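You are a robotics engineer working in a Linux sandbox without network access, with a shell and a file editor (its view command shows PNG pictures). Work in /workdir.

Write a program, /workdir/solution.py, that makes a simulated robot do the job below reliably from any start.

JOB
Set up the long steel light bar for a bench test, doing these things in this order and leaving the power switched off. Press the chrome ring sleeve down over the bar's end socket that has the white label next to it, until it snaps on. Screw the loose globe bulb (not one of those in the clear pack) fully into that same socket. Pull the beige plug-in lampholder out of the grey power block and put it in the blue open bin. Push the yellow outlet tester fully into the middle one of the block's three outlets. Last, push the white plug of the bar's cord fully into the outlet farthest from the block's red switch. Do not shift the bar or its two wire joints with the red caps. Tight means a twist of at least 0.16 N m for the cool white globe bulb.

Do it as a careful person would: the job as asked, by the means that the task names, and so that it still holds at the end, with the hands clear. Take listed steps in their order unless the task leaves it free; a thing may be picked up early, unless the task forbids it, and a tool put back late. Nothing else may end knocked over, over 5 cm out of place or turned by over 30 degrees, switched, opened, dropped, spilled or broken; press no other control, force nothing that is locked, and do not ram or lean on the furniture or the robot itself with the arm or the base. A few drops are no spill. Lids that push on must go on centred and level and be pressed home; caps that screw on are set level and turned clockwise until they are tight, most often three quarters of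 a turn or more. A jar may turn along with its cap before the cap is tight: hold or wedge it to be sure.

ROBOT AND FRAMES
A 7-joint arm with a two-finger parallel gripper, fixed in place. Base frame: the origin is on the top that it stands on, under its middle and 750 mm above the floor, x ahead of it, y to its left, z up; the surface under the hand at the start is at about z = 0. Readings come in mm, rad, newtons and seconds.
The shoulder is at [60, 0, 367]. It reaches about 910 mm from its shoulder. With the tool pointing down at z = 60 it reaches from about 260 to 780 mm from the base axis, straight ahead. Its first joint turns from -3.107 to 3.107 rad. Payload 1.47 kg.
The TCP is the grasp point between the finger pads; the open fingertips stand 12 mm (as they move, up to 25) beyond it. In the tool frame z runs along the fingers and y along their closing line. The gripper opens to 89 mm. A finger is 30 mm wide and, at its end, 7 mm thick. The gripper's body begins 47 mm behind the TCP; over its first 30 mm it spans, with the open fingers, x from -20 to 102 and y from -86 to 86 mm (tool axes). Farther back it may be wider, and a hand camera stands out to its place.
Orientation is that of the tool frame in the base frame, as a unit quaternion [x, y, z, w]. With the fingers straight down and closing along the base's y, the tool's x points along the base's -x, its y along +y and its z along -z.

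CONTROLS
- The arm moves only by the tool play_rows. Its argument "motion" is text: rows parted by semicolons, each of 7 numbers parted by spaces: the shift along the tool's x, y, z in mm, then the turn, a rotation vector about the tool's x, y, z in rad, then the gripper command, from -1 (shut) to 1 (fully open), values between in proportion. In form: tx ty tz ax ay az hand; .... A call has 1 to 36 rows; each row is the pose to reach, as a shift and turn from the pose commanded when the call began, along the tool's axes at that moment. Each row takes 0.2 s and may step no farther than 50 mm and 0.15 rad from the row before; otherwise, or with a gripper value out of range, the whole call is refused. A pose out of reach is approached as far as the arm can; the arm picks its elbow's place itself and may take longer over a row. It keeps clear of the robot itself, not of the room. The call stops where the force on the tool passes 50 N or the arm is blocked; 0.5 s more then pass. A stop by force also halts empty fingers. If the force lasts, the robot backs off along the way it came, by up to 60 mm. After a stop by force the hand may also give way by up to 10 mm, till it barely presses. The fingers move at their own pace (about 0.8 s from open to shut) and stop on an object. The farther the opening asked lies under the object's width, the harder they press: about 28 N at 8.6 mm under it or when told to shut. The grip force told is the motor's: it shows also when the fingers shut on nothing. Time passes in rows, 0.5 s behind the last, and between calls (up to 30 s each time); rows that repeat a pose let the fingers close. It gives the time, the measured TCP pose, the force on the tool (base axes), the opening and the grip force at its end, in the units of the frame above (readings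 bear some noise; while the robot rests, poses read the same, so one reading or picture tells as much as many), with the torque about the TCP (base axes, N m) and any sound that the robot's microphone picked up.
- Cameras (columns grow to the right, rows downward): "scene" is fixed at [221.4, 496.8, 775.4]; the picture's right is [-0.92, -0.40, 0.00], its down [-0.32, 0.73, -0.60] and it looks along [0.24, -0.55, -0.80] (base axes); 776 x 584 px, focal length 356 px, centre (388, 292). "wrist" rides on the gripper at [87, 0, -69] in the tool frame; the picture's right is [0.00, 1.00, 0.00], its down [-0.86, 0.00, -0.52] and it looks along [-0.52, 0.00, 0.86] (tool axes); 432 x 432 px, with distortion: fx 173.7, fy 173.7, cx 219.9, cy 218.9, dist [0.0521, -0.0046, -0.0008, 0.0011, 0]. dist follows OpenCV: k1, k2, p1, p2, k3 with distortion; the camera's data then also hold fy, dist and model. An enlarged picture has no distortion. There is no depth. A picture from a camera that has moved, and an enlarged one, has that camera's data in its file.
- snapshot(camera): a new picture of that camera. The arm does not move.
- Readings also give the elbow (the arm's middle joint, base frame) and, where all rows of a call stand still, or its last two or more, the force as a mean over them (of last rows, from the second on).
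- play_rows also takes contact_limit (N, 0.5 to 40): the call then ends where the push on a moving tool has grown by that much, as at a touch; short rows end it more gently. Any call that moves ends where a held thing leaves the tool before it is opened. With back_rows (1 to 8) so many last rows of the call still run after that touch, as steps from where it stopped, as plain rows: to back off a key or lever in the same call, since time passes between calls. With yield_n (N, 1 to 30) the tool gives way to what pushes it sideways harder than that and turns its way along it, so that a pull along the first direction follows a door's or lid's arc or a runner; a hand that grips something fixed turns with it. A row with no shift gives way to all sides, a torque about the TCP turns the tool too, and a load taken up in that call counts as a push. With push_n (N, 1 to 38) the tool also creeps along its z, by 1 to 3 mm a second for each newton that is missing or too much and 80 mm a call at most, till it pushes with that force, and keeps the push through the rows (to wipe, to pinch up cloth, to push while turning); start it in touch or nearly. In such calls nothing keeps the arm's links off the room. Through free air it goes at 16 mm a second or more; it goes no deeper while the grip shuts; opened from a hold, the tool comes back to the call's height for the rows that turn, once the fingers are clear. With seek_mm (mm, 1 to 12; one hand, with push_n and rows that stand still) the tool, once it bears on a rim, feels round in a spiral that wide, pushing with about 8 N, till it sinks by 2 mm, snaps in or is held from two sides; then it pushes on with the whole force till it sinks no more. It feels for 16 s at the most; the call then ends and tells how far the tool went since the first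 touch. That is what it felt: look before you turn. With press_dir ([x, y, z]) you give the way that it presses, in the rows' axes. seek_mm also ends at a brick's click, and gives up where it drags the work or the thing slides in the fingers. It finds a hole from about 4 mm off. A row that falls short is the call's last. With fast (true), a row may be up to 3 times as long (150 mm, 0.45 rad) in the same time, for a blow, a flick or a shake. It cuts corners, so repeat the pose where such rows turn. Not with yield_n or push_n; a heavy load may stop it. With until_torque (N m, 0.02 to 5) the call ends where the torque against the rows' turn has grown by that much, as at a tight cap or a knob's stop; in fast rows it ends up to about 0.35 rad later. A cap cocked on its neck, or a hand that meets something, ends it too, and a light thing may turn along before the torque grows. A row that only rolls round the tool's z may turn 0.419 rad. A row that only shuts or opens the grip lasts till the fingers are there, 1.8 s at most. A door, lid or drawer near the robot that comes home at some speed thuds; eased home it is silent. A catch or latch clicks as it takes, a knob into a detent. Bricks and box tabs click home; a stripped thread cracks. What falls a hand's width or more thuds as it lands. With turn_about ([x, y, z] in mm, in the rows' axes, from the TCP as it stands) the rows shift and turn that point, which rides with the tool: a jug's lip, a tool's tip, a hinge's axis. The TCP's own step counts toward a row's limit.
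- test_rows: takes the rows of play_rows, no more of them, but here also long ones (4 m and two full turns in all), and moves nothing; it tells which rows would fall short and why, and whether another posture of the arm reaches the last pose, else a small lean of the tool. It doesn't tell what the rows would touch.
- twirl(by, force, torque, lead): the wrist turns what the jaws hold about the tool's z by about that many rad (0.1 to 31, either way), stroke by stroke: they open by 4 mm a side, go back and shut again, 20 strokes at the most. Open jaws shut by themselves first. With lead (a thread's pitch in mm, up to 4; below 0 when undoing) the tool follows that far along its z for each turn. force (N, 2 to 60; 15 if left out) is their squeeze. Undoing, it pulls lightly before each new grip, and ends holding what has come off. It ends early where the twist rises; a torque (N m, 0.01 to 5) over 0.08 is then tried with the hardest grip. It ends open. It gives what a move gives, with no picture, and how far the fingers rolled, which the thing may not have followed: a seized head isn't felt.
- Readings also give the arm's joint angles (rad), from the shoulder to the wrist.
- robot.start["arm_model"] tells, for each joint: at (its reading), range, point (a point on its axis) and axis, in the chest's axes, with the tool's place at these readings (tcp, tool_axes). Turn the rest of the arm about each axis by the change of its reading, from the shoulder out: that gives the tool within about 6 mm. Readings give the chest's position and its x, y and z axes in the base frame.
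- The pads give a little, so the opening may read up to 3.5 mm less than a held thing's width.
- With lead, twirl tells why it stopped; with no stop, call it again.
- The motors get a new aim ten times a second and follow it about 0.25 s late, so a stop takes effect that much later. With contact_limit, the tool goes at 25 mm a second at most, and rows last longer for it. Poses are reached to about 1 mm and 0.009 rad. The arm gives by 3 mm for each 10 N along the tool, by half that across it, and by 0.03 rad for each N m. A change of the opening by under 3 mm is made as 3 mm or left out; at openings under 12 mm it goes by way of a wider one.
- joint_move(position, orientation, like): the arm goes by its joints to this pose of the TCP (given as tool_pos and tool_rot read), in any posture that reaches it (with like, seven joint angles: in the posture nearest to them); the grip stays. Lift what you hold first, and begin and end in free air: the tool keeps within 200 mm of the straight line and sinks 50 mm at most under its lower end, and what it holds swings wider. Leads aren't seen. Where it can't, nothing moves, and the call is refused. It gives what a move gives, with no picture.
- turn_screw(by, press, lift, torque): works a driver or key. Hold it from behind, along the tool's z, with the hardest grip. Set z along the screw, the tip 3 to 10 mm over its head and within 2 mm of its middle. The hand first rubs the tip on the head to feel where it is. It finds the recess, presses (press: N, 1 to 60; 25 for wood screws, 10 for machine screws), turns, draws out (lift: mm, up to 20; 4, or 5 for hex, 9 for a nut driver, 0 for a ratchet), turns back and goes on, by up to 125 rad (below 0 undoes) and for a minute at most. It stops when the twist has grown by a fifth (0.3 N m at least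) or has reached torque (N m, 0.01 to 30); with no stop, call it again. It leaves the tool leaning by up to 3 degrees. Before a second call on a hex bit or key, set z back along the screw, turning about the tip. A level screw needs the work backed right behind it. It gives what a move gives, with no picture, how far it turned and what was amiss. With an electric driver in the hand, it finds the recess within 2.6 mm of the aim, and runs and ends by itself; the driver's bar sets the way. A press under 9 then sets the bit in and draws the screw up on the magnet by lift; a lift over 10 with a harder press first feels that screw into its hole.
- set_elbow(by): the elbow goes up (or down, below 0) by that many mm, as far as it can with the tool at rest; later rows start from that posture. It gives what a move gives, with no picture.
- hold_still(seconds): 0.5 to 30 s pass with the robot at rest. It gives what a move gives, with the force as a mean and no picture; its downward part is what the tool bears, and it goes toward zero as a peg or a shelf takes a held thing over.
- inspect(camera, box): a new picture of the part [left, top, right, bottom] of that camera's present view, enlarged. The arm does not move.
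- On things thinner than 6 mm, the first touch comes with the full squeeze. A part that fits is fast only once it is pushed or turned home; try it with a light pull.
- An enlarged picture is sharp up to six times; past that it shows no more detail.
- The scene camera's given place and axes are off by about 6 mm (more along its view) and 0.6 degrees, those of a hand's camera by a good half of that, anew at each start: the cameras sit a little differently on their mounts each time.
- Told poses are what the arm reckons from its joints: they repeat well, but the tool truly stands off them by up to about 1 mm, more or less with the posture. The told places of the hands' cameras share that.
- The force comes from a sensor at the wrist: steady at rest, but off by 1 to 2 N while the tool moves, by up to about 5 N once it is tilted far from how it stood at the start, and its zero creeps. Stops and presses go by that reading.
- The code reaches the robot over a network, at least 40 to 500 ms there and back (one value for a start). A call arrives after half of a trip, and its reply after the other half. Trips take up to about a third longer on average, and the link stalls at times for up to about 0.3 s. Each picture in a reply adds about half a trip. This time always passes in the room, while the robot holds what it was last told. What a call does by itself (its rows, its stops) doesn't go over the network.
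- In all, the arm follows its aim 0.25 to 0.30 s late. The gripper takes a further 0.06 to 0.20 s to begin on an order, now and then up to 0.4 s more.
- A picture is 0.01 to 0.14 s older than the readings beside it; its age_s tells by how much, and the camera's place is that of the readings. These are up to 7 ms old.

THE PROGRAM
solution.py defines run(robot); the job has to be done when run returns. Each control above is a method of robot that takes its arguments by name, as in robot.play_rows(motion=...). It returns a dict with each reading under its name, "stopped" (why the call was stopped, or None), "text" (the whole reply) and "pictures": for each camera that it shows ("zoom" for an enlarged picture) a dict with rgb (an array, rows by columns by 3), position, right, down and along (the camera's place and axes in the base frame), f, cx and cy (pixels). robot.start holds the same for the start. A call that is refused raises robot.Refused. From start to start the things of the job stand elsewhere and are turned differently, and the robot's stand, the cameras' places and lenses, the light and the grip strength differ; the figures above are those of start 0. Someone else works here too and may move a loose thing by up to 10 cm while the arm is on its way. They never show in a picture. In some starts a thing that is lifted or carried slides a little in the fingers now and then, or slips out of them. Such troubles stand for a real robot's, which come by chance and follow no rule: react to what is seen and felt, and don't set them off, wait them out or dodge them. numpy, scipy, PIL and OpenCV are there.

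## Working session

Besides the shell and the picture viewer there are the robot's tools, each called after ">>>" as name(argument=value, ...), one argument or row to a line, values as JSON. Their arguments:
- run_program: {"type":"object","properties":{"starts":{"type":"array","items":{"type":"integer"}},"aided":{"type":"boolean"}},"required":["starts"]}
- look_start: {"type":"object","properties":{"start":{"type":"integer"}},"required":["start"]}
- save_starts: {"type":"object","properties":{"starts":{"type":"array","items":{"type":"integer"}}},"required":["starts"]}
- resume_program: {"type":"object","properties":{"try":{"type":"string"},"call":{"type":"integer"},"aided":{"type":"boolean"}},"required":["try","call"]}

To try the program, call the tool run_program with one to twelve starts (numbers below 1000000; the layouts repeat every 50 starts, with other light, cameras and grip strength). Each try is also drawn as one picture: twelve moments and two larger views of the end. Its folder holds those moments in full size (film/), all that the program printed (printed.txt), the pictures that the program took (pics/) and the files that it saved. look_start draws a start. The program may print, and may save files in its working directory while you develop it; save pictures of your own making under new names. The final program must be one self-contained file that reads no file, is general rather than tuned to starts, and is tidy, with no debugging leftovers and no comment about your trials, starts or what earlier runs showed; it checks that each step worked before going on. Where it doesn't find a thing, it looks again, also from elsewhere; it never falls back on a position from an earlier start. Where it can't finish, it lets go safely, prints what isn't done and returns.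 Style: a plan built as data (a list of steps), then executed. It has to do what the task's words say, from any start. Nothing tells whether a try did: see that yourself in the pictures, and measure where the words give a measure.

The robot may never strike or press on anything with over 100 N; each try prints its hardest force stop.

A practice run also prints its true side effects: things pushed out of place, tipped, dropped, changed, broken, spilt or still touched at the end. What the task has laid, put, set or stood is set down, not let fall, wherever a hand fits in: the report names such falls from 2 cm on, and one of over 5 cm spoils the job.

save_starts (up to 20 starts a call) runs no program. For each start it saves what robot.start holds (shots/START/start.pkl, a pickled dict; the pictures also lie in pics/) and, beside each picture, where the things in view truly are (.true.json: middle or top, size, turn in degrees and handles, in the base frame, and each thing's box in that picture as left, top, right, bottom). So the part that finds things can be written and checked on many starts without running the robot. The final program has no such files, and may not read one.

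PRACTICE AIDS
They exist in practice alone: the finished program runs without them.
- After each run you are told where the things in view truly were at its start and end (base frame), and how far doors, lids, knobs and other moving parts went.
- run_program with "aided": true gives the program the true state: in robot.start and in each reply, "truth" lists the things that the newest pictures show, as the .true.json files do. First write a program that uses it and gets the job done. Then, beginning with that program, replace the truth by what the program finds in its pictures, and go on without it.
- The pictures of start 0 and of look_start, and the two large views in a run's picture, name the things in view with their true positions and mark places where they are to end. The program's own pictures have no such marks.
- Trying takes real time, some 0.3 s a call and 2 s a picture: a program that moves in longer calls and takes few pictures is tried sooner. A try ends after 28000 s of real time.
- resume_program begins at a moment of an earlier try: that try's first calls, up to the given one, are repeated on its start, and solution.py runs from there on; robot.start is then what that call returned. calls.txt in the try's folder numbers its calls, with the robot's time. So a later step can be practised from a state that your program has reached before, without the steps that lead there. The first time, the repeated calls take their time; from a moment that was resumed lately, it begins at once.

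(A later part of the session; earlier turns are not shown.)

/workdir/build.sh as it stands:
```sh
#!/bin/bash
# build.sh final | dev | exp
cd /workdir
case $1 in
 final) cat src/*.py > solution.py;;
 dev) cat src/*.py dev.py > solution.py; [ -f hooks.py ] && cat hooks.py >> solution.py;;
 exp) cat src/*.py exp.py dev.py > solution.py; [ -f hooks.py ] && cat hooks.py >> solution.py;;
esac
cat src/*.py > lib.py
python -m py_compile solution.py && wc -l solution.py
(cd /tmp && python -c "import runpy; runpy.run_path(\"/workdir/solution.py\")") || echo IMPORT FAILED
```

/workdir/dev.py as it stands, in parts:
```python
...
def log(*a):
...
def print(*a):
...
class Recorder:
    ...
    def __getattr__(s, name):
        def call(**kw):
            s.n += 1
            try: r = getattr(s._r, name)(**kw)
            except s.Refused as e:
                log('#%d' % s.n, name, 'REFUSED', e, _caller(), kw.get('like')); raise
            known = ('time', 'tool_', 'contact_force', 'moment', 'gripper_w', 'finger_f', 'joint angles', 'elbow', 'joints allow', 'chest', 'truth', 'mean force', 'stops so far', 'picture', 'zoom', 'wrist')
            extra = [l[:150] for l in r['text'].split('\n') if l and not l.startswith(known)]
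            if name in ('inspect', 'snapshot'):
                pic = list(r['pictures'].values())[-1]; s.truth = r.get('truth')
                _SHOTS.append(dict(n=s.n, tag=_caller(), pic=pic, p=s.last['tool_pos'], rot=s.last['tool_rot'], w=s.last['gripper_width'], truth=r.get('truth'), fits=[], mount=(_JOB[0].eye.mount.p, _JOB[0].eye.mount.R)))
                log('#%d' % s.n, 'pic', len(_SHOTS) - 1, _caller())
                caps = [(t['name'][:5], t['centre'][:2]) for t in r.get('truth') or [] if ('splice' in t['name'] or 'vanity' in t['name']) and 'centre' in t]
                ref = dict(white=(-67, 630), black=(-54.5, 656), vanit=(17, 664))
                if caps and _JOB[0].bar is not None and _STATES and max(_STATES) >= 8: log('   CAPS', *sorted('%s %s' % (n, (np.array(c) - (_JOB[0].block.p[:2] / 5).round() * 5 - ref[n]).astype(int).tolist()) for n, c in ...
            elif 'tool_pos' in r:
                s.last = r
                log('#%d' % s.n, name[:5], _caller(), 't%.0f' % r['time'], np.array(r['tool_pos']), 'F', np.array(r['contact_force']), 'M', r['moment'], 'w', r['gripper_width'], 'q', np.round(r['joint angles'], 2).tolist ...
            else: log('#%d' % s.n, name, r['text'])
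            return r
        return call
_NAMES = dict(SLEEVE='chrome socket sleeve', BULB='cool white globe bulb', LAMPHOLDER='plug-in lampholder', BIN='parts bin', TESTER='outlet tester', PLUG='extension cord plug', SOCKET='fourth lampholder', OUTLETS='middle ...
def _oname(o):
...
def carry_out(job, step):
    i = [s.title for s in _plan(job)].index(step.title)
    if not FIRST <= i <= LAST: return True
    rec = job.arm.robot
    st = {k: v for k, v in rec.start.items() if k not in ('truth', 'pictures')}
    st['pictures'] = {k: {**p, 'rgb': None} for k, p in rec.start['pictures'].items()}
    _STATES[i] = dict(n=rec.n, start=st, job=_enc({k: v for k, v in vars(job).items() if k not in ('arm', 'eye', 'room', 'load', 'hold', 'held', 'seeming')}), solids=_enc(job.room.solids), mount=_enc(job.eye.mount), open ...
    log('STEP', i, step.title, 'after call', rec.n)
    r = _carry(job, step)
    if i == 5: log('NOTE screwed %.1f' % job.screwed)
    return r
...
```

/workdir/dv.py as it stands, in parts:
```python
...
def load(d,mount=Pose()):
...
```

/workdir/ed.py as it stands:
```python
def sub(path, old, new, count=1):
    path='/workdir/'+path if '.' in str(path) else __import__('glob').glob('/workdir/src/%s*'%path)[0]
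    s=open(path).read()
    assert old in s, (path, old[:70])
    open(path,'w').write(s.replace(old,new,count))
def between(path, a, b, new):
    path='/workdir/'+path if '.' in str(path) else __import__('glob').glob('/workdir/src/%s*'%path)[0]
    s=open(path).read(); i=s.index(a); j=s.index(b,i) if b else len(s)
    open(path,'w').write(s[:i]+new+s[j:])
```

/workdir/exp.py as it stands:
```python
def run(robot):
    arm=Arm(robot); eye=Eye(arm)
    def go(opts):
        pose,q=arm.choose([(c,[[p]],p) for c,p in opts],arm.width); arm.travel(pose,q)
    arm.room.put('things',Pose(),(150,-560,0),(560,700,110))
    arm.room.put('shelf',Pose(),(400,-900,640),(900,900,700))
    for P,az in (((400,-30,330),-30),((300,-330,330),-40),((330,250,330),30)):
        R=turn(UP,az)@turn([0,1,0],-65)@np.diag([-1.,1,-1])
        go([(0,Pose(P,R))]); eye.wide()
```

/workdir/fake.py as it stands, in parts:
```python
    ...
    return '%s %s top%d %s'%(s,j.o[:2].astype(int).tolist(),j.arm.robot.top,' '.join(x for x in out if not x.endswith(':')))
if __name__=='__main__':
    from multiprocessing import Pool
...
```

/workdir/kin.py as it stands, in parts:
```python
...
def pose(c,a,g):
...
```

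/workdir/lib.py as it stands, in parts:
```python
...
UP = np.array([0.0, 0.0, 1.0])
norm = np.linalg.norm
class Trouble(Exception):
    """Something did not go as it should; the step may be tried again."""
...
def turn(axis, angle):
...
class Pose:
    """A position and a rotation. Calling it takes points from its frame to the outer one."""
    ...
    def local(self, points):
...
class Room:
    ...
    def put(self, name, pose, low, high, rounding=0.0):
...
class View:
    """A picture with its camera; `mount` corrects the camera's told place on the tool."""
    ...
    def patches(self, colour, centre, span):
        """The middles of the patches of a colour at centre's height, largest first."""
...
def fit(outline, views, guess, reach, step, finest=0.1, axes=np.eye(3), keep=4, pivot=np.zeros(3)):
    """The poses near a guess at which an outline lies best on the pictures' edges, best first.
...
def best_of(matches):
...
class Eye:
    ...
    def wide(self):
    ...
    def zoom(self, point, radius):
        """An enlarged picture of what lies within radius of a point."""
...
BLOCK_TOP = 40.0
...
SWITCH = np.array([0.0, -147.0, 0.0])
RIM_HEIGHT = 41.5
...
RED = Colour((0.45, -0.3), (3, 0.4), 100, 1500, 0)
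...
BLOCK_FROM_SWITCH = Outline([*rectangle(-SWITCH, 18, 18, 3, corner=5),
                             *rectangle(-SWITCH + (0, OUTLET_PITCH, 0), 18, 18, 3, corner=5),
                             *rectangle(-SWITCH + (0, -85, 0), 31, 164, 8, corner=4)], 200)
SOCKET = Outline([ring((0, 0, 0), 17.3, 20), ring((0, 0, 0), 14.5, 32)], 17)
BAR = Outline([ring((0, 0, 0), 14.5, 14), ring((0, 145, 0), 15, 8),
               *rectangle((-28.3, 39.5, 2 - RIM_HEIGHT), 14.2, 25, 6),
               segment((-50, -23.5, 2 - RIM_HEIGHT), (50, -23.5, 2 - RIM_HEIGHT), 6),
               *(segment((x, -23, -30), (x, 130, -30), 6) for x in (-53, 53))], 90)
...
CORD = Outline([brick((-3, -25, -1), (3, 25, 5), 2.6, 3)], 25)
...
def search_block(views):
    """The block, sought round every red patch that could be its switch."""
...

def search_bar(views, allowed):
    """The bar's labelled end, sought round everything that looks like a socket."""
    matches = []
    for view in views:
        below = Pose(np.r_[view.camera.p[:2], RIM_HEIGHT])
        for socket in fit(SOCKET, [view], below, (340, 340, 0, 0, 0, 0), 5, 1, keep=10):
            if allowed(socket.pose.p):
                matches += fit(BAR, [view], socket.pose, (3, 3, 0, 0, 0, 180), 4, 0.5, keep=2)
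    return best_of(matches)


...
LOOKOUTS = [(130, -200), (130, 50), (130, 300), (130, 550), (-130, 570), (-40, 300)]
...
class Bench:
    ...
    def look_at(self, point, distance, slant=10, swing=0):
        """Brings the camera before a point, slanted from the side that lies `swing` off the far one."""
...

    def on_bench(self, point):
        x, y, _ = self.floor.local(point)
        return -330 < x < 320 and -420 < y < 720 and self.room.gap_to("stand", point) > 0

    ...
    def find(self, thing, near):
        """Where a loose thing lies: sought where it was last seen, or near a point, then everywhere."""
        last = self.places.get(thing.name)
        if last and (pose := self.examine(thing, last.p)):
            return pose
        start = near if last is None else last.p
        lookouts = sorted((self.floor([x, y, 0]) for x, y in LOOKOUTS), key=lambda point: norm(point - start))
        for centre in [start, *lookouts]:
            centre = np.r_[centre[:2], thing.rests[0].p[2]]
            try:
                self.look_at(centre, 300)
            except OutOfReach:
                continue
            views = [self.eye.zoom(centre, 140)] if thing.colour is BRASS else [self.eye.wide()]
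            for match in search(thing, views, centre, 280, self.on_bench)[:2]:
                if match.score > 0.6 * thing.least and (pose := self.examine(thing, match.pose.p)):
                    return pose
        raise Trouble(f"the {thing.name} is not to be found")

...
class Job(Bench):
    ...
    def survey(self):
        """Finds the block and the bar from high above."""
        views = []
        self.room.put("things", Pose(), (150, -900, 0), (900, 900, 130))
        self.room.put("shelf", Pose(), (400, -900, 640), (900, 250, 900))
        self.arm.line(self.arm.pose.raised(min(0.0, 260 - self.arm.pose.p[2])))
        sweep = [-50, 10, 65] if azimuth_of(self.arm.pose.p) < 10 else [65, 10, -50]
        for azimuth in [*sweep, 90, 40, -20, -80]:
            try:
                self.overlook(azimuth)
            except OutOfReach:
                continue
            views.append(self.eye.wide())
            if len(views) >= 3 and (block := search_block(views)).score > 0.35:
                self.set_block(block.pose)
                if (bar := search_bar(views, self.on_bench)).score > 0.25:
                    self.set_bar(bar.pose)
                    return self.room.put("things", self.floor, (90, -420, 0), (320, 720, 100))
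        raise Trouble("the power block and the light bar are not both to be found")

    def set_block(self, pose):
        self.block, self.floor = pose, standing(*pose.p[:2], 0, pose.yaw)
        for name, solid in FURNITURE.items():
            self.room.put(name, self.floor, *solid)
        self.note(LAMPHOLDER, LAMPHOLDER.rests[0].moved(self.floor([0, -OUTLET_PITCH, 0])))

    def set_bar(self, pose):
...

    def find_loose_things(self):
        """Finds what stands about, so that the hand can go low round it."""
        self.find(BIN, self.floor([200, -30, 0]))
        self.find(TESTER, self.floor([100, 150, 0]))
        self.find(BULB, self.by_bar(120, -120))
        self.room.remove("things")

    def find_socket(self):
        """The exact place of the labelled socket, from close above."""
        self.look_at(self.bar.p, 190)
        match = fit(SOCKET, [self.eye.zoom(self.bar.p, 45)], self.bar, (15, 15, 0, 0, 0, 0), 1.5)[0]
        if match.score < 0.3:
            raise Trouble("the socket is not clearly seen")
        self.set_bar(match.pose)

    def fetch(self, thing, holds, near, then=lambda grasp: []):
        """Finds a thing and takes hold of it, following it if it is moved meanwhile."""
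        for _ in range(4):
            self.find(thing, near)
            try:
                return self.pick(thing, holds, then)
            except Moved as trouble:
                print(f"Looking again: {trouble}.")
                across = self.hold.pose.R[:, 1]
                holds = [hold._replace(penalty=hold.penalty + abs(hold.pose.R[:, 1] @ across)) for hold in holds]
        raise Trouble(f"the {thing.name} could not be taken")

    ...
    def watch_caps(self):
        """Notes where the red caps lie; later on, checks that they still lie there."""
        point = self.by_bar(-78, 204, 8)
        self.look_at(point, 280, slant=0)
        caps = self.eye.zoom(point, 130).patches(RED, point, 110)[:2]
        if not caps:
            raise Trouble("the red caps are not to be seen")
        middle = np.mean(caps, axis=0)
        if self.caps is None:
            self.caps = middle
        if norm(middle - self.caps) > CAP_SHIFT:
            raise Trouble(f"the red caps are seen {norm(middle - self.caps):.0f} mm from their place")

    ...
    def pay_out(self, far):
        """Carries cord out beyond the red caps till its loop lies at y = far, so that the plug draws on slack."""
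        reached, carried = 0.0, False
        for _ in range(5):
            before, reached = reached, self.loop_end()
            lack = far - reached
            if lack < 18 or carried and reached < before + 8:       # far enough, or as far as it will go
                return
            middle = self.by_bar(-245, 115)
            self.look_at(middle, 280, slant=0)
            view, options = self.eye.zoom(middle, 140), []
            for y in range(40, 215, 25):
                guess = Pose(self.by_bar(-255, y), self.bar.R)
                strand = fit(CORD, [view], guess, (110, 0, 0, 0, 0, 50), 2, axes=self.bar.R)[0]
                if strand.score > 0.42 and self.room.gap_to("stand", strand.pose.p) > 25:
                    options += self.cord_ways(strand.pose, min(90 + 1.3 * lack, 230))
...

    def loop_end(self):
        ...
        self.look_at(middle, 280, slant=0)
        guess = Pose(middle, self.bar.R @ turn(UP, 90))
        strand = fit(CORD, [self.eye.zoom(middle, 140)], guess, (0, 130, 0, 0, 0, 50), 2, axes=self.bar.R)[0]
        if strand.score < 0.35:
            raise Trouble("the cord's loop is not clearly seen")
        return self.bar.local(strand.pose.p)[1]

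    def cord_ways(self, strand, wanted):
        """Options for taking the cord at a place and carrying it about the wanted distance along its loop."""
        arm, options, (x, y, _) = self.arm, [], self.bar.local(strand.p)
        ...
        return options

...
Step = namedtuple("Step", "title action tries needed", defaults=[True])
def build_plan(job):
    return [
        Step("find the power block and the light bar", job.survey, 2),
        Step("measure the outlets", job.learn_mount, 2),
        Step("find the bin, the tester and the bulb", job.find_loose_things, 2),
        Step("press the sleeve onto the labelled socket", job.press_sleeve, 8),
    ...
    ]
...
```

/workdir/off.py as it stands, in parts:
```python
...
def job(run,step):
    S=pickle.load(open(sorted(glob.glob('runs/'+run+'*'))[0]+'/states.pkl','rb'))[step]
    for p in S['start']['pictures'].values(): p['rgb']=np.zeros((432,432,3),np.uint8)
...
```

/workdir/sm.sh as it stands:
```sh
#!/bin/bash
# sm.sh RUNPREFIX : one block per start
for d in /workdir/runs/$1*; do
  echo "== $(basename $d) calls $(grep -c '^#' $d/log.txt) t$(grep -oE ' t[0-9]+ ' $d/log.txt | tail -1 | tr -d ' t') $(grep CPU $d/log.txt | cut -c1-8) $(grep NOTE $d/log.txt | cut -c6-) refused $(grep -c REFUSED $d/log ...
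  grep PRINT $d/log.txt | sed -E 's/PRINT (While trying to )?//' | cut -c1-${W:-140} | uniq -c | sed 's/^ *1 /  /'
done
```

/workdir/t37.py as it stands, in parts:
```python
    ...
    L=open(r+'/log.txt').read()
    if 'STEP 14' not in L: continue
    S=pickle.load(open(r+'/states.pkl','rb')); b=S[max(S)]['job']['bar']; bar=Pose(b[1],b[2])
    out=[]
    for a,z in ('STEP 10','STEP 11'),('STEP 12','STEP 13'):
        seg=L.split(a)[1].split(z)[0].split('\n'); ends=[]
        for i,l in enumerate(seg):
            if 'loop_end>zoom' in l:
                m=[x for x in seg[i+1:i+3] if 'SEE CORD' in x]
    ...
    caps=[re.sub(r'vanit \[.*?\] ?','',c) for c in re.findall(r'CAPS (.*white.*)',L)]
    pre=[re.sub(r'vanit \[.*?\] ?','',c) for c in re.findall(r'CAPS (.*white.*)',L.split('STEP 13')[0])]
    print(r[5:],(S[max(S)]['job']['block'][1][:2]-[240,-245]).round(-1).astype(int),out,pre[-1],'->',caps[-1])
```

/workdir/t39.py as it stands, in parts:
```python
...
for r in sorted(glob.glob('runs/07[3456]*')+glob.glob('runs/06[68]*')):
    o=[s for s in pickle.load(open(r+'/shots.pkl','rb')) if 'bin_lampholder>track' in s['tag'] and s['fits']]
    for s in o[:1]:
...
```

View /workdir/v/s.png

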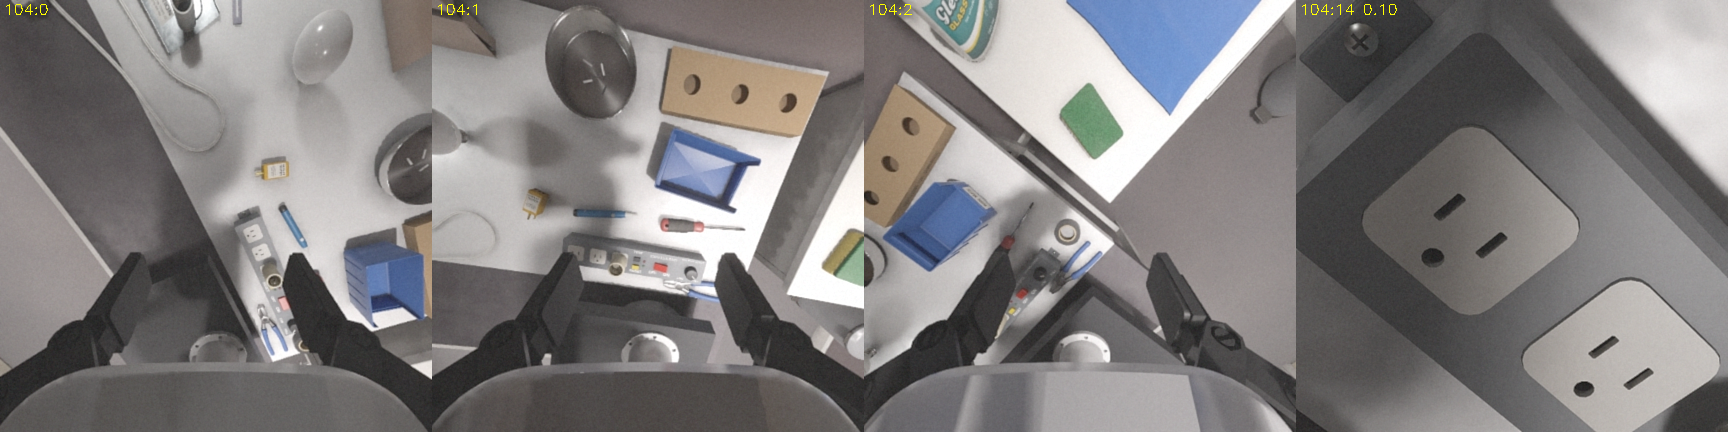

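```bash
cd /workdir && cat > t43.py <<'E'
from off import *
from multiprocessing import Pool
def view(s): return View(s['pic'],Pose(s['p'],Rotation.from_quat(s['rot']).as_matrix()),s['w'],Pose(*s.get('mount',())))
def one(d):
    try: o=pickle.load(open(d+'/shots.pkl','rb')); S=pickle.load(open(d+'/states.pkl','rb')); j=job(d[5:],3)
    except Exception as e: return None
    vs=[view(s) for s in o if s['tag'].startswith('survey')]
    ms=[m for v in vs for seed in v.patches(RED,np.r_[v.camera.p[:2],BLOCK_TOP],450) for m in fit(BLOCK_FROM_SWITCH,[v],Pose(seed),(10,10,0,0,0,180),6,0.5,keep=2)]
    ok=lambda m: norm((m.pose@Pose(-SWITCH)).p-j.block.p)<25
    bt=max([m.score for m in ms if ok(m)],default=0); bf=max([m.score for m in ms if not ok(m)],default=0)
    true=j.floor([39,448,RIM_HEIGHT]); out=[]
    for s in [s for s in o if s['tag']=='find_loose_things>find>wide'][-1:]:
        v=view(s); ms=[]
        for so in fit(SOCKET,[v],Pose(np.r_[v.camera.p[:2],RIM_HEIGHT]),(340,340,0,0,0,0),5,1,keep=10):
            if j.on_bench(so.pose.p): ms+=fit(BAR,[v],so.pose,(3,3,0,0,0,180),4,0.5,keep=2)
        ok=lambda m: norm(m.pose.p-true)<15 and abs(m.pose.yaw-6)<6
        t=best_of([m for m in ms if ok(m)]); out+=[t.score, best_of([m for m in ms if not ok(m)]).score, t.pose.yaw if t.pose else 0]
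    sk=[f[3] for s in o if 'find_socket' in s['tag'] for f in s['fits']]
    return [bt,bf,*out,j.bar.yaw,min(sk)]
if __name__=='__main__':
    ds=sorted(glob.glob('runs/07[4-9]*')+glob.glob('runs/080*'))
    with Pool(4) as P: R=[r for r in P.map(one,ds) if r]
    R=np.array(R); print(len(R),'block true/false, bar true/false/yaw, survey yaw, socket close')
    for q in 0,5,50,95,100: print(q,np.percentile(R,q,axis=0))
E
OMP_NUM_THREADS=1 timeout 570 python t43.py
```

```text
44 block true/false, bar true/false/yaw, survey yaw, socket close
0 [0.48 0.21 0.   0.19 0.   5.73 0.1 ]
5 [0.52 0.22 0.   0.21 0.   5.73 0.49]
50 [0.64 0.25 0.   0.25 0.   6.53 0.57]
95 [0.71 0.31 0.43 0.3  5.41 7.64 0.62]
100 [ 0.72  0.32  0.44  0.32  6.68 90.72  0.64]
```

```bash
cd /workdir && python - <<'E'
from ed import *
between(4,'def search_bar(views, allowed):',None,'''def search_bar(view, allowed):
    """The bar's labelled end, sought round everything that looks like a socket."""
    below = Pose(np.r_[view.camera.p[:2], RIM_HEIGHT])
    sockets = fit(SOCKET, [view], below, (340, 340, 0, 0, 0, 0), 5, 1, keep=10)
    return best_of([match for socket in sockets if allowed(socket.pose.p)
                    for match in fit(BAR, [view], socket.pose, (3, 3, 0, 0, 0, 180), 4, 0.5, keep=2)])
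''')
sub(5,'''    def on_bench(self, point):''','''    def views_of(self, point, distance, radius, slant=10):
        """Enlarged views of a point, for as long as more are asked for: from above, then from two sides."""
        for more, swing in (0, 0), (15, 90), (15, -90):
            with suppress(OutOfReach):
                self.look_at(point, distance, slant + more, swing)
                yield self.eye.zoom(point, radius)

    def lookouts(self, start, height):
        """Brings the camera over a point and then over all the table; yields each point that it looks at."""
        points = sorted((self.floor([x, y, 0]) for x, y in LOOKOUTS), key=lambda point: norm(point - start))
        for point in [start, *points]:
            with suppress(OutOfReach):
                self.look_at(np.r_[point[:2], height], 300)
                yield np.r_[point[:2], height]

    def on_bench(self, point):''')
between(5,'''        start = near if last is None else last.p
''','''            views = [self.eye.zoom(centre, 140)]''','''        for centre in self.lookouts(near if last is None else last.p, thing.rests[0].p[2]):
''')
between(6,'''            if len(views) >= 3 and (block''','''    def set_block''','''            if len(views) >= 3 and (block := search_block(views)).score > 0.4:
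                self.set_block(block.pose)
                return self.room.put("things", self.floor, (90, -420, 0), (320, 720, 100))
        raise Trouble("the power block is not to be found")

''')
sub(6,'"""Finds the block and the bar from high above."""','"""Finds the block from high above."""')
sub(6,'''    def find_loose_things(self):''','''    def find_bar(self):
        """Finds the bar's labelled end from above, and makes sure of it from nearer by."""
        for _ in self.lookouts(self.floor([40, 480, 0]), RIM_HEIGHT):
            guess = search_bar(self.eye.wide(), self.on_bench)
            if guess.score > 0.25:
                for view in self.views_of(guess.pose([0, 50, 0]), 260, 130):
                    match = fit(BAR, [view], guess.pose, (10, 10, 0, 0, 0, 8), 2)[0]
                    if match.score > 0.38:
                        return self.set_bar(match.pose)
        raise Trouble("the light bar is not to be found")

    def find_loose_things(self):''')
between(6,'''        self.look_at(self.bar.p, 190)
''','''    def fetch''','''        for view in self.views_of(self.bar.p, 190, 45):
            match = fit(SOCKET, [view], self.bar, (15, 15, 0, 0, 0, 0), 1.5)[0]
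            if match.score > 0.3:
                return self.set_bar(match.pose)
        raise Trouble("the socket is not clearly seen")

''')
between(6,'''        self.look_at(point, 280, slant=0)
        caps''','''        if not caps:''','''        found = (view.patches(RED, point, 110)[:2] for view in self.views_of(point, 280, 130, slant=0))
        caps = next(filter(None, found), None)
''')
between(6,'''        self.look_at(middle, 280, slant=0)
        guess = Pose(middle, self.bar.R @ turn(UP, 90))''','''    def cord_ways''','''        guess = Pose(middle, self.bar.R @ turn(UP, 90))
        for view in self.views_of(middle, 280, 140, slant=0):
            strand = fit(CORD, [view], guess, (0, 130, 0, 0, 0, 50), 2, axes=self.bar.R)[0]
            if strand.score > 0.35:
                return self.bar.local(strand.pose.p)[1]
        raise Trouble("the cord's loop is not clearly seen")

''')
sub(6,'''        Step("find the power block and the light bar", job.survey, 2),
        Step("measure the outlets", job.learn_mount, 2),
''','''        Step("find the power block", job.survey, 2),
        Step("measure the outlets", job.learn_mount, 2),
        Step("find the light bar", job.find_bar, 2),
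''')
sub('dev.py',"if i == 5:","if i == 6:")
sub('dev.py',"max(_STATES) >= 8","max(_STATES) >= 9")
sub('dev.py',"OUTLETS='middle bench outlet'","OUTLETS='middle bench outlet', BAR='fourth lampholder'")
sub('t37.py',"'STEP 14' not","'STEP 15' not")
sub('t37.py',"('STEP 10','STEP 11'),('STEP 12','STEP 13')","('STEP 11','STEP 12'),('STEP 13','STEP 14')")
sub('t37.py',"L.split('STEP 13')[0]","L.split('STEP 14')[0]")
sub('t37.py',"'loop_end>zoom'","'loop_end>views_of>zoom'")
sub('sm.sh',"grep NOTE $d","grep 'NOTE scr' $d")
E
cat > hooks.py <<'E'
LAST=2
_fb=_Job.find_bar
def _fb2(self):
    _fb(self)
    for c in self.lookouts(self.floor([0,0,0]),RIM_HEIGHT):
        g=search_bar(self.eye.wide(),lambda p: self.on_bench(p) and norm(p-self.bar.p)>20)
        if g.score>0.25 and c[1]>self.block.p[1]:
            log('NOTE false guess %.2f'%g.score,g.pose.p)
            for view in self.views_of(g.pose([0,50,0]),260,130):
                fit(BAR,[view],g.pose,(10,10,0,0,0,8),2); break
_Job.find_bar=_fb2
E
./build.sh dev; sed -n '/    def find(self/,/is not to be found/p' src/5_*
```

```text
2080 solution.py
    def find(self, thing, near):
        """Where a loose thing lies: sought where it was last seen, or near a point, then everywhere."""
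        last = self.places.get(thing.name)
        if last and (pose := self.examine(thing, last.p)):
            return pose
        for centre in self.lookouts(near if last is None else last.p, thing.rests[0].p[2]):
            views = [self.eye.zoom(centre, 140)] if thing.colour is BRASS else [self.eye.wide()]
            for match in search(thing, views, centre, 280, self.on_bench)[:2]:
                if match.score > 0.6 * thing.least and (pose := self.examine(thing, match.pose.p)):
                    return pose
        raise Trouble(f"the {thing.name} is not to be found")
```

>>> run_program(
  starts=[104,112,107,109,100,106],
  aided=true,
)

```text
start 104: the program ran to its end; ended at 64 s after 55 calls; force stops 0; side effects: none; picture: runs/081_start104/film.png
truly, at the start (base frame, mm): fourth lampholder middle [279.0, 603.0, 17.0], turned to 0.0 degrees (shut -2.0, open 2.0); plug-in lampholder middle [240.0, 105.0, 53.0], turned -90.0 degrees; parts bin top [461.0, -30.0, 4.0], turned -8.0 degrees; outlet tester middle [329.0, 309.0, 14.0], turned -107.0 degrees; middle bench outlet middle [240.0, 155.0, 31.0], turned -90.0 degrees; extension cord plug middle [71.0, 720.0, 8.0], turned -91.0 degrees; left bench outlet middle [240.0, 205.0, 31.0], turned -90.0 degrees; battery cap middle [325.0, 223.0, 10.0], turned 99.0 degrees; cool white globe bulb middle [440.0, 450.0, 50.0], turned -90.0 degrees; voltage pen button middle [338.0, 136.0, 20.0], slid to -0.0 (shut 0.0, open 2.0); voltage pen middle [335.0, 150.0, 9.0], turned 99.0 degrees; test button middle [250.0, 66.0, 42.0], slid to -0.0 (shut 0.0, open 3.0); reset button middle [230.0, 66.0, 42.0], slid to -0.0 (shut 0.0, open 3.0); parts dish middle [590.0, 195.0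, 21.0], turned -90.0 degrees; power block switch middle [240.0, 8.0, 44.0], turned to -12.0 degrees (shut -12.0, open 12.0); parts bin middle [461.0, -30.0, 38.0], turned -8.0 degrees
truly, at the end (base frame, mm): fourth lampholder middle [279.0, 603.0, 17.0], turned to 0.0 degrees (shut -2.0, open 2.0); plug-in lampholder middle [240.0, 105.0, 53.0], turned -90.0 degrees; outlet tester middle [329.0, 309.0, 14.0], turned -107.0 degrees; middle bench outlet middle [240.0, 155.0, 31.0], turned -90.0 degrees; extension cord plug middle [71.0, 720.0, 8.0], turned -91.0 degrees; left bench outlet middle [240.0, 205.0, 31.0], turned -90.0 degrees; neutral cord tail middle [181.0, 735.0, 3.0]; white wire splice middle [173.0, 785.0, 7.0], turned -152.0 degrees; wire nut middle [168.0, 795.0, 7.0], turned -152.0 degrees; extension cord middle [169.0, 652.0, 5.0]; black lead middle [251.0, 762.0, 34.0]; split cord end middle [188.0, 688.0, 2.0], turned -90.0 degrees; white lead middle [244.0, 766.0, 30.0]; live cord tail middle [197.0, 751.0, 3.0]; wire nut middle [179.0, 818.0, 7.0], turned -127.0 degrees; black wire splice middle [187.0, 812.0, 7.0], turned -127.0 degrees
truly, parts that move: fourth lampholder turns from -2 (shut) to 2 (open) degrees: 0 at the start, 0 to 0 on the way, 0 at the end; voltage pen button slides from 0 (shut) to 2 (open) mm: -0 at the start, -0 to -0 on the way, -0 at the end; test button slides from 0 (shut) to 3 (open) mm: -0 at the start, -0 to -0 on the way, -0 at the end; reset button slides from 0 (shut) to 3 (open) mm: -0 at the start, -0 to -0 on the way, -0 at the end; power block switch turns from -12 (shut) to 12 (open) degrees: -12 at the start, -12 to -12 on the way, -12 at the end; dimmer knob turns from -135 (shut) to 135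 (open) degrees: 135 at the start, 135 to 135 on the way, 135 at the end; third lampholder turns from -2 (shut) to 2 (open) degrees: 0 at the start, 0 to 0 on the way, 0 at the end; desk lamp shade turns from 0 (shut) to 30 (open) degrees: -0 at the start, -0 to -0 on the way, -0 at the end
The job is done.

start 112: the program ran to its end; ended at 60 s after 54 calls; force stops 0; side effects: none; picture: runs/081_start112/film.png
truly, at the start (base frame, mm): fourth lampholder middle [279.0, 603.0, 17.0], turned to 0.0 degrees (shut -2.0, open 2.0); plug-in lampholder middle [240.0, 105.0, 53.0], turned -90.0 degrees; parts bin top [439.0, 210.0, 4.0], turned -178.0 degrees; outlet tester middle [328.0, 309.0, 14.0], turned -107.0 degrees; middle bench outlet middle [240.0, 155.0, 31.0], turned -90.0 degrees; extension cord plug middle [71.0, 720.0, 8.0], turned -91.0 degrees; left bench outlet middle [240.0, 205.0, 31.0], turned -90.0 degrees; battery cap middle [325.0, 223.0, 10.0], turned 99.0 degrees; cool white globe bulb middle [440.0, 450.0, 50.0], turned -90.0 degrees; parts bin middle [439.0, 210.0, 38.0], turned -178.0 degrees; voltage pen middle [335.0, 150.0, 9.0], turned 99.0 degrees; reset button middle [230.0, 66.0, 42.0], slid to -0.0 (shut 0.0, open 3.0)
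truly, at the end (base frame, mm): fourth lampholder middle [279.0, 603.0, 17.0], turned to 0.0 degrees (shut -2.0, open 2.0); plug-in lampholder middle [240.0, 105.0, 53.0], turned -90.0 degrees; parts bin top [439.0, 210.0, 4.0], turned -178.0 degrees; outlet tester middle [328.0, 309.0, 14.0], turned -107.0 degrees; extension cord plug middle [71.0, 720.0, 8.0], turned -91.0 degrees; left bench outlet middle [240.0, 205.0, 31.0], turned -90.0 degrees; neutral cord tail middle [181.0, 735.0, 3.0]; white wire splice middle [173.0, 785.0, 7.0], turned -152.0 degrees; wire nut middle [168.0, 795.0, 7.0], turned -152.0 degrees; extension cord middle [169.0, 652.0, 5.0]; split cord end middle [188.0, 688.0, 2.0], turned -90.0 degrees; black lead middle [251.0, 762.0, 34.0]; white lead middle [244.0, 766.0, 30.0]; live cord tail middle [197.0, 751.0, 3.0]; wire nut middle [178.0, 818.0, 7.0], turned -127.0 degrees; black wire splice middle [187.0, 812.0, 7.0], turned -127.0 degrees
truly, parts that move: fourth lampholder turns from -2 (shut) to 2 (open) degrees: 0 at the start, 0 to 0 on the way, 0 at the end; reset button slides from 0 (shut) to 3 (open) mm: -0 at the start, -0 to -0 on the way, -0 at the end; power block switch turns from -12 (shut) to 12 (open) degrees: -12 at the start, -12 to -12 on the way, -12 at the end; dimmer knob turns from -135 (shut) to 135 (open) degrees: 135 at the start, 135 to 135 on the way, 135 at the end; test button slides from 0 (shut) to 3 (open) mm: -0 at the start, -0 to -0 on the way, -0 at the end; glass cleaner trigger turns from 0 (shut) to 20 (open) degrees: -0 at the start, -0 to -0 on the way, -0 at the end; voltage pen button slides from 0 (shut) to 2 (open) mm: -0 at the start, -0 to -0 on the way, -0 at the end; third lampholder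 turns from -2 (shut) to 2 (open) degrees: 0 at the start, 0 to 0 on the way, 0 at the end
The job is done.

start 107: the program ran to its end; ended at 77 s after 57 calls; force stops 0; side effects: none; picture: runs/081_start107/film.png
truly, at the start (base frame, mm): fourth lampholder middle [279.0, 153.0, 17.0], turned to 0.0 degrees (shut -2.0, open 2.0); plug-in lampholder middle [240.0, -345.0, 53.0], turned -90.0 degrees; outlet tester middle [328.0, -141.0, 14.0], turned -107.0 degrees; middle bench outlet middle [240.0, -295.0, 31.0], turned -90.0 degrees; extension cord plug middle [71.0, 270.0, 8.0], turned -91.0 degrees; left bench outlet middle [240.0, -245.0, 31.0], turned -90.0 degrees; packed mirror middle [623.0, 307.0, 280.0], turned -90.0 degrees; cool white globe bulb middle [440.0, 0.0, 50.0], turned -90.0 degrees; chrome socket sleeve middle [448.0, 227.0, 11.0], turned -90.0 degrees; mounting crossbar middle [375.0, 159.0, 1.0], turned -111.0 degrees; desk lamp shade middle [382.0, 506.0, 403.0], turned to -0.0 degrees (shut 0.0, open 30.0); black lead middle [251.0, 312.0, 34.0]; third lampholder middle [264.0, 297.0, 17.0], turned to 0.0 degrees (shut -2.0, open 2.0); white lead middle [244.0, 316.0, 30.0]; desk lamp button middle [377.0, 529.0, 463.0], slid to -0.0 (shut 0.0, open 4.0); extension cord middle [169.0, 202.0, 5.0]
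truly, at the end (base frame, mm): fourth lampholder middle [279.0, 153.0, 17.0], turned to 0.0 degrees (shut -2.0, open 2.0); plug-in lampholder middle [240.0, -345.0, 53.0], turned -90.0 degrees; outlet tester middle [328.0, -141.0, 14.0], turned -107.0 degrees; middle bench outlet middle [240.0, -295.0, 31.0], turned -90.0 degrees; extension cord plug middle [71.0, 270.0, 8.0], turned -91.0 degrees; left bench outlet middle [240.0, -245.0, 31.0], turned -90.0 degrees; white wire splice middle [173.0, 335.0, 7.0], turned -152.0 degrees; wire nut middle [168.0, 345.0, 7.0], turned -152.0 degrees; white lead middle [244.0, 316.0, 30.0]; black lead middle [251.0, 312.0, 34.0]; neutral cord tail middle [181.0, 285.0, 3.0]; wire nut middle [178.0, 368.0, 7.0], turned -127.0 degrees; black wire splice middle [187.0, 362.0, 7.0], turned -127.0 degrees; live cord tail middle [197.0, 301.0, 3.0]; split cord end middle [188.0, 238.0, 2.0], turned -90.0 degrees; extension cord middle [169.0, 202.0, 5.0]
truly, parts that move: fourth lampholder turns from -2 (shut) to 2 (open) degrees: 0 at the start, 0 to 0 on the way, 0 at the end; desk lamp shade turns from 0 (shut) to 30 (open) degrees: -0 at the start, -0 to -0 on the way, -0 at the end; third lampholder turns from -2 (shut) to 2 (open) degrees: 0 at the start, 0 to 0 on the way, 0 at the end; desk lamp button slides from 0 (shut) to 4 (open) mm: -0 at the start, -0 to -0 on the way, -0 at the end; test button slides from 0 (shut) to 3 (open) mm: -0 at the start, -0 to -0 on the way, -0 at the end; power block switch turns from -12 (shut) to 12 (open) degrees: -12 at the start, -12 to -12 on the way, -12 at the end; dimmer knob turns from -135 (shut) to 135 (open) degrees: 135 at the start, 135 to 135 on the way, 135 at the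 end; reset button slides from 0 (shut) to 3 (open) mm: -0 at the start, -0 to -0 on the way, -0 at the end
The job is done.

start 109: the program ran to its end; ended at 77 s after 55 calls; force stops 0; side effects: none; picture: runs/081_start109/film.png
truly, at the start (base frame, mm): fourth lampholder middle [229.0, 253.0, 17.0], turned to 0.0 degrees (shut -2.0, open 2.0); plug-in lampholder middle [190.0, -245.0, 53.0], turned -90.0 degrees; outlet tester middle [278.0, -41.0, 14.0], turned -107.0 degrees; middle bench outlet middle [190.0, -195.0, 31.0], turned -90.0 degrees; extension cord plug middle [21.0, 370.0, 8.0], turned -91.0 degrees; left bench outlet middle [190.0, -145.0, 31.0], turned -90.0 degrees; cool white globe bulb middle [390.0, 100.0, 50.0], turned -90.0 degrees; packed mirror middle [573.0, 407.0, 280.0], turned -90.0 degrees; mounting crossbar middle [325.0, 259.0, 1.0], turned -111.0 degrees; chrome socket sleeve middle [398.0, 327.0, 11.0], turned -90.0 degrees; third lampholder middle [214.0, 397.0, 17.0], turned to 0.0 degrees (shut -2.0, open 2.0); black lead middle [201.0, 412.0, 34.0]; white lead middle [194.0, 416.0, 30.0]; extension cord middle [119.0, 302.0, 5.0]; desk lamp shade middle [332.0, 606.0, 403.0], turned to -0.0 degrees (shut 0.0, open 30.0)
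truly, at the end (base frame, mm): fourth lampholder middle [229.0, 253.0, 17.0], turned to 0.0 degrees (shut -2.0, open 2.0); plug-in lampholder middle [190.0, -245.0, 53.0], turned -90.0 degrees; parts bin top [410.0, -342.0, 4.0], turned -166.0 degrees; outlet tester middle [278.0, -41.0, 14.0], turned -107.0 degrees; middle bench outlet middle [190.0, -195.0, 31.0], turned -90.0 degrees; extension cord plug middle [21.0, 370.0, 8.0], turned -91.0 degrees; left bench outlet middle [190.0, -145.0, 31.0], turned -90.0 degrees; neutral cord tail middle [131.0, 385.0, 3.0]; white wire splice middle [123.0, 435.0, 7.0], turned -152.0 degrees; wire nut middle [118.0, 445.0, 7.0], turned -152.0 degrees; extension cord middle [119.0, 302.0, 5.0]; split cord end middle [138.0, 338.0, 2.0], turned -90.0 degrees; black lead middle [201.0, 412.0, 34.0]; white lead middle [194.0, 416.0, 30.0]; live cord tail middle [147.0, 401.0, 3.0]; wire nut middle [128.0, 468.0, 7.0], turned -127.0 degrees
truly, parts that move: fourth lampholder turns from -2 (shut) to 2 (open) degrees: 0 at the start, 0 to 0 on the way, 0 at the end; third lampholder turns from -2 (shut) to 2 (open) degrees: 0 at the start, 0 to 0 on the way, 0 at the end; desk lamp shade turns from 0 (shut) to 30 (open) degrees: -0 at the start, -0 to -0 on the way, -0 at the end; power block switch turns from -12 (shut) to 12 (open) degrees: -12 at the start, -12 to -12 on the way, -12 at the end; dimmer knob turns from -135 (shut) to 135 (open) degrees: 135 at the start, 135 to 135 on the way, 135 at the end; test button slides from 0 (shut) to 3 (open) mm: -0 at the start, -0 to -0 on the way, -0 at the end; reset button slides from 0 (shut) to 3 (open) mm: -0 at the start, -0 to -0 on the way, -0 at the end; voltage pen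 button slides from 0 (shut) to 2 (open) mm: -0 at the start, -0 to -0 on the way, -0 at the end
The job is done.

start 100: the program ran to its end; ended at 84 s after 66 calls; force stops 0; side effects: none; picture: runs/081_start100/film.png
truly, at the start (base frame, mm): fourth lampholder middle [279.0, 203.0, 17.0], turned to 0.0 degrees (shut -2.0, open 2.0); plug-in lampholder middle [240.0, -295.0, 53.0], turned -90.0 degrees; parts bin top [442.0, -271.0, 4.0], turned -6.0 degrees; outlet tester middle [328.0, -91.0, 14.0], turned -107.0 degrees; middle bench outlet middle [240.0, -245.0, 31.0], turned -90.0 degrees; extension cord plug middle [71.0, 320.0, 8.0], turned -91.0 degrees; left bench outlet middle [240.0, -195.0, 31.0], turned -90.0 degrees; power block switch middle [240.0, -392.0, 44.0], turned to -12.0 degrees (shut -12.0, open 12.0); test button middle [250.0, -334.0, 42.0], slid to -0.0 (shut 0.0, open 3.0); dimmer knob middle [240.0, -463.0, 47.0], turned to 135.0 degrees (shut -135.0, open 135.0); reset button middle [230.0, -334.0, 42.0], slid to -0.0 (shut 0.0, open 3.0); cross screwdriver middle [345.0, -475.0, 15.0], turned -84.0 degrees; voltage pen button middle [338.0, -264.0, 20.0], slid to -0.0 (shut 0.0, open 2.0); parts bin middle [442.0, -271.0, 38.0], turned -6.0 degrees; voltage pen middle [335.0, -250.0, 9.0], turned 99.0 degrees; pliers middle [183.0, -499.0, 8.0], turned 88.0 degrees
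truly, at the end (base frame, mm): fourth lampholder middle [279.0, 203.0, 17.0], turned to 0.0 degrees (shut -2.0, open 2.0); plug-in lampholder middle [240.0, -295.0, 53.0], turned -90.0 degrees; middle bench outlet middle [240.0, -245.0, 31.0], turned -90.0 degrees; extension cord plug middle [71.0, 320.0, 8.0], turned -91.0 degrees; left bench outlet middle [240.0, -195.0, 31.0], turned -90.0 degrees; black lead middle [251.0, 362.0, 34.0]; white lead middle [244.0, 366.0, 30.0]; third lampholder middle [264.0, 347.0, 17.0], turned to 0.0 degrees (shut -2.0, open 2.0); split cord end middle [188.0, 288.0, 2.0], turned -90.0 degrees; extension cord middle [169.0, 252.0, 5.0]; live cord tail middle [197.0, 351.0, 3.0]; neutral cord tail middle [181.0, 335.0, 3.0]; white wire splice middle [173.0, 385.0, 7.0], turned -152.0 degrees; vanity light bar middle [257.0, 420.0, 10.0], turned -84.0 degrees; wire nut middle [168.0, 395.0, 7.0], turned -152.0 degrees; black wire splice middle [187.0, 412.0, 7.0], turned -127.0 degrees
truly, parts that move: fourth lampholder turns from -2 (shut) to 2 (open) degrees: 0 at the start, 0 to 0 on the way, 0 at the end; power block switch turns from -12 (shut) to 12 (open) degrees: -12 at the start, -12 to -12 on the way, -12 at the end; test button slides from 0 (shut) to 3 (open) mm: -0 at the start, -0 to -0 on the way, -0 at the end; dimmer knob turns from -135 (shut) to 135 (open) degrees: 135 at the start, 135 to 135 on the way, 135 at the end; reset button slides from 0 (shut) to 3 (open) mm: -0 at the start, -0 to -0 on the way, -0 at the end; voltage pen button slides from 0 (shut) to 2 (open) mm: -0 at the start, -0 to -0 on the way, -0 at the end; third lampholder turns from -2 (shut) to 2 (open) degrees: 0 at the start, 0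 to 0 on the way, 0 at the end; desk lamp shade turns from 0 (shut) to 30 (open) degrees: -0 at the start, -0 to -0 on the way, -0 at the end
The job is done.

start 106: the program ran to its end; ended at 74 s after 58 calls; force stops 0; side effects: none; picture: runs/081_start106/film.png
truly, at the start (base frame, mm): fourth lampholder middle [279.0, 253.0, 17.0], turned to 0.0 degrees (shut -2.0, open 2.0); plug-in lampholder middle [240.0, -245.0, 53.0], turned -90.0 degrees; parts bin top [471.0, -337.0, 4.0], turned 179.0 degrees; outlet tester middle [328.0, -41.0, 14.0], turned -107.0 degrees; middle bench outlet middle [240.0, -195.0, 31.0], turned -90.0 degrees; extension cord plug middle [71.0, 370.0, 8.0], turned -91.0 degrees; left bench outlet middle [240.0, -145.0, 31.0], turned -90.0 degrees; cool white globe bulb middle [440.0, 100.0, 50.0], turned -90.0 degrees; packed mirror middle [623.0, 407.0, 280.0], turned -90.0 degrees; mounting crossbar middle [375.0, 259.0, 1.0], turned -111.0 degrees; battery cap middle [325.0, -127.0, 10.0], turned 99.0 degrees; chrome socket sleeve middle [448.0, 327.0, 11.0], turned -90.0 degrees; parts dish middle [590.0, -155.0, 21.0], turned -90.0 degrees; voltage pen middle [335.0, -200.0, 9.0], turned 99.0 degrees; voltage pen button middle [338.0, -214.0, 20.0], slid to -0.0 (shut 0.0, open 2.0)
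truly, at the end (base frame, mm): fourth lampholder middle [279.0, 253.0, 17.0], turned to 0.0 degrees (shut -2.0, open 2.0); plug-in lampholder middle [240.0, -245.0, 53.0], turned -90.0 degrees; parts bin top [471.0, -337.0, 4.0], turned 179.0 degrees; outlet tester middle [328.0, -41.0, 14.0], turned -107.0 degrees; extension cord plug middle [71.0, 370.0, 8.0], turned -91.0 degrees; neutral cord tail middle [181.0, 385.0, 3.0]; white wire splice middle [173.0, 435.0, 7.0], turned -152.0 degrees; wire nut middle [168.0, 445.0, 7.0], turned -152.0 degrees; extension cord middle [169.0, 302.0, 5.0]; split cord end middle [188.0, 338.0, 2.0], turned -90.0 degrees; black lead middle [251.0, 412.0, 34.0]; white lead middle [244.0, 416.0, 30.0]; live cord tail middle [197.0, 401.0, 3.0]; wire nut middle [178.0, 468.0, 7.0], turned -127.0 degrees; black wire splice middle [187.0, 462.0, 7.0], turned -127.0 degrees; third lampholder middle [264.0, 397.0, 17.0], turned to 0.0 degrees (shut -2.0, open 2.0)
truly, parts that move: fourth lampholder turns from -2 (shut) to 2 (open) degrees: 0 at the start, 0 to 0 on the way, 0 at the end; voltage pen button slides from 0 (shut) to 2 (open) mm: -0 at the start, -0 to -0 on the way, -0 at the end; third lampholder turns from -2 (shut) to 2 (open) degrees: 0 at the start, 0 to 0 on the way, 0 at the end; power block switch turns from -12 (shut) to 12 (open) degrees: -12 at the start, -12 to -12 on the way, -12 at the end; dimmer knob turns from -135 (shut) to 135 (open) degrees: 135 at the start, 135 to 135 on the way, 135 at the end; test button slides from 0 (shut) to 3 (open) mm: -0 at the start, -0 to -0 on the way, -0 at the end; reset button slides from 0 (shut) to 3 (open) mm: -0 at the start, -0 to -0 on the way, -0 at the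 end; desk lamp shade turns from 0 (shut) to 30 (open) degrees: -0 at the start, -0 to -0 on the way, -0 at the end
The job is done.
```

```bash
cd /workdir && for d in runs/081*; do echo $d; grep -E "SEE BAR|NOTE" $d/log.txt | sed -E 's/ up .*//; s/ +/ /g' | tr '\n' ';' | cut -c1-420; echo; done; python sp.py '081_start10[049]' 8,9 3 400
```

```text
runs/081_start100
 SEE BAR 0.52 [278.7 202.4 41.5] yaw 6;NOTE false guess 0.25 [ 212. -306.8 41.5]; SEE BAR 0.11 [ 214.6 -316.5 41.5] yaw -1;NOTE false guess 0.27 [191. 341.1 41.5]; SEE BAR 0.18 [195. 351.2 41.5] yaw -0;NOTE false guess 0.27 [170.9 361.4 41.5]; SEE BAR 0.17 [158. 349.9 41.5] yaw 11;NOTE false guess 0.28 [272. 347.8 41.5]; SEE BAR 0.27 [266.3 349.2 41.5] yaw -174;NOTE false guess 0.26 [260.4 344.2 41.5]; SEE BAR 0.28 [

runs/081_start104
 SEE BAR 0.55 [279.7 603.1 41.5] yaw 6;NOTE false guess 0.31 [212.7 84.8 41.5]; SEE BAR 0.20 [205. 83.8 41.5] yaw -180;NOTE false guess 0.28 [236.2 266.8 41.5]; SEE BAR 0.12 [225.6 265. 41.5] yaw -179;NOTE false guess 0.32 [253.8 202.4 41.5]; SEE BAR 0.15 [261.5 208.3 41.5] yaw 89;

runs/081_start106
 SEE BAR 0.54 [279.6 253.2 41.5] yaw 7;NOTE false guess 0.28 [ 241.3 -411.1 41.5]; SEE BAR 0.21 [ 238.7 -413.9 41.5] yaw 9;NOTE false guess 0.26 [271.9 396.6 41.5]; SEE BAR 0.27 [265.8 399.4 41.5] yaw -174;

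runs/081_start107
 SEE BAR 0.52 [278.8 152.7 41.5] yaw 6;NOTE false guess 0.32 [ 212.5 -356.5 41.5]; SEE BAR 0.10 [ 224.2 -363.5 41.5] yaw 11;NOTE false guess 0.28 [268.1 236. 41.5]; SEE BAR 0.12 [277.9 244.9 41.5] yaw -9;NOTE false guess 0.27 [262.6 295. 41.5]; SEE BAR 0.25 [266.5 299.8 41.5] yaw -174;

runs/081_start109
 SEE BAR 0.53 [229.1 253.3 41.5] yaw 7;NOTE false guess 0.26 [222.3 214.8 41.5]; SEE BAR 0.21 [230.1 225.8 41.5] yaw 4;NOTE false guess 0.30 [217.4 398.2 41.5]; SEE BAR 0.26 [212. 398.9 41.5] yaw -174;NOTE false guess 0.26 [221.8 398. 41.5]; SEE BAR 0.27 [215.9 399.5 41.5] yaw -174;

runs/081_start112
 SEE BAR 0.54 [279.1 602.7 41.5] yaw 6;NOTE false guess 0.26 [212.4 83.7 41.5]; SEE BAR 0.20 [226.7 71.3 41.5] yaw -179;NOTE false guess 0.26 [191.7 751.2 41.5]; SEE BAR 0.17 [190.2 746.2 41.5] yaw 12;NOTE false guess 0.25 [264.2 745.8 41.5]; SEE BAR 0.16 [263.6 747. 41.5] yaw 52;
```

View /workdir/v/s.png

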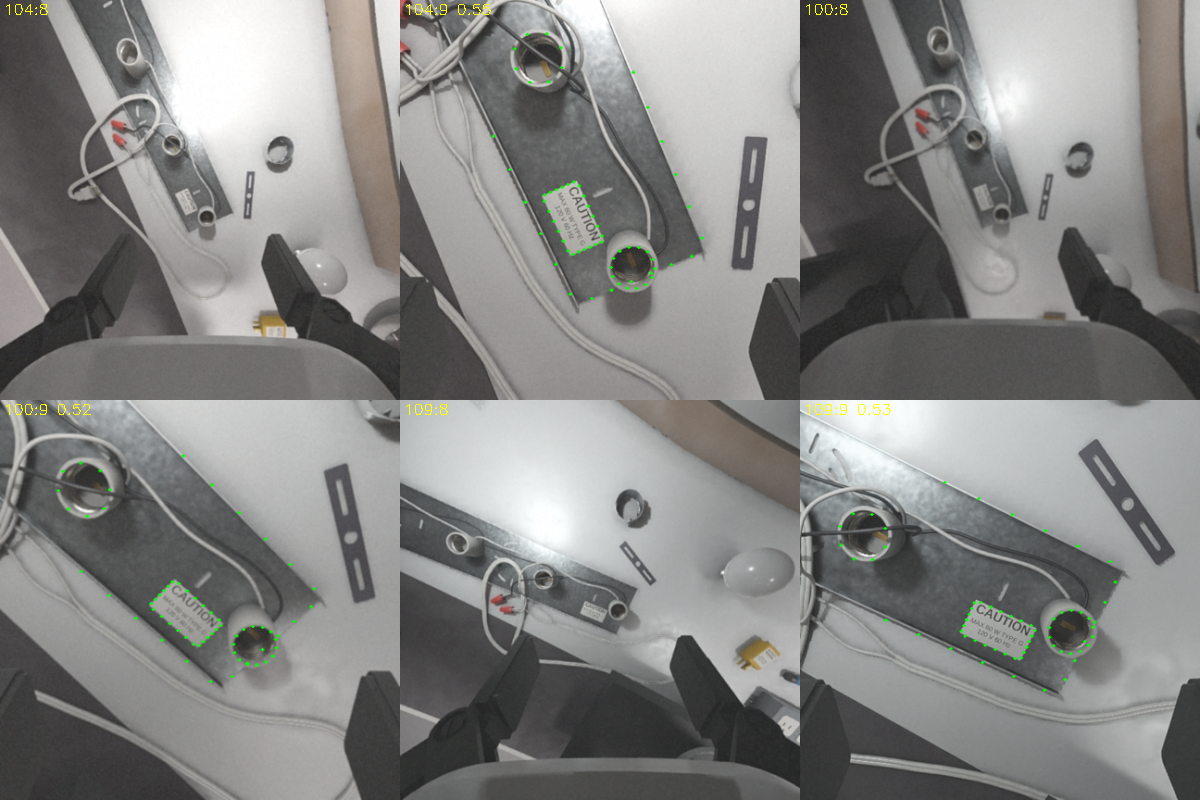

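```bash
cd /workdir && rm -f hooks.py && ./build.sh dev
```

```text
2069 solution.py
```

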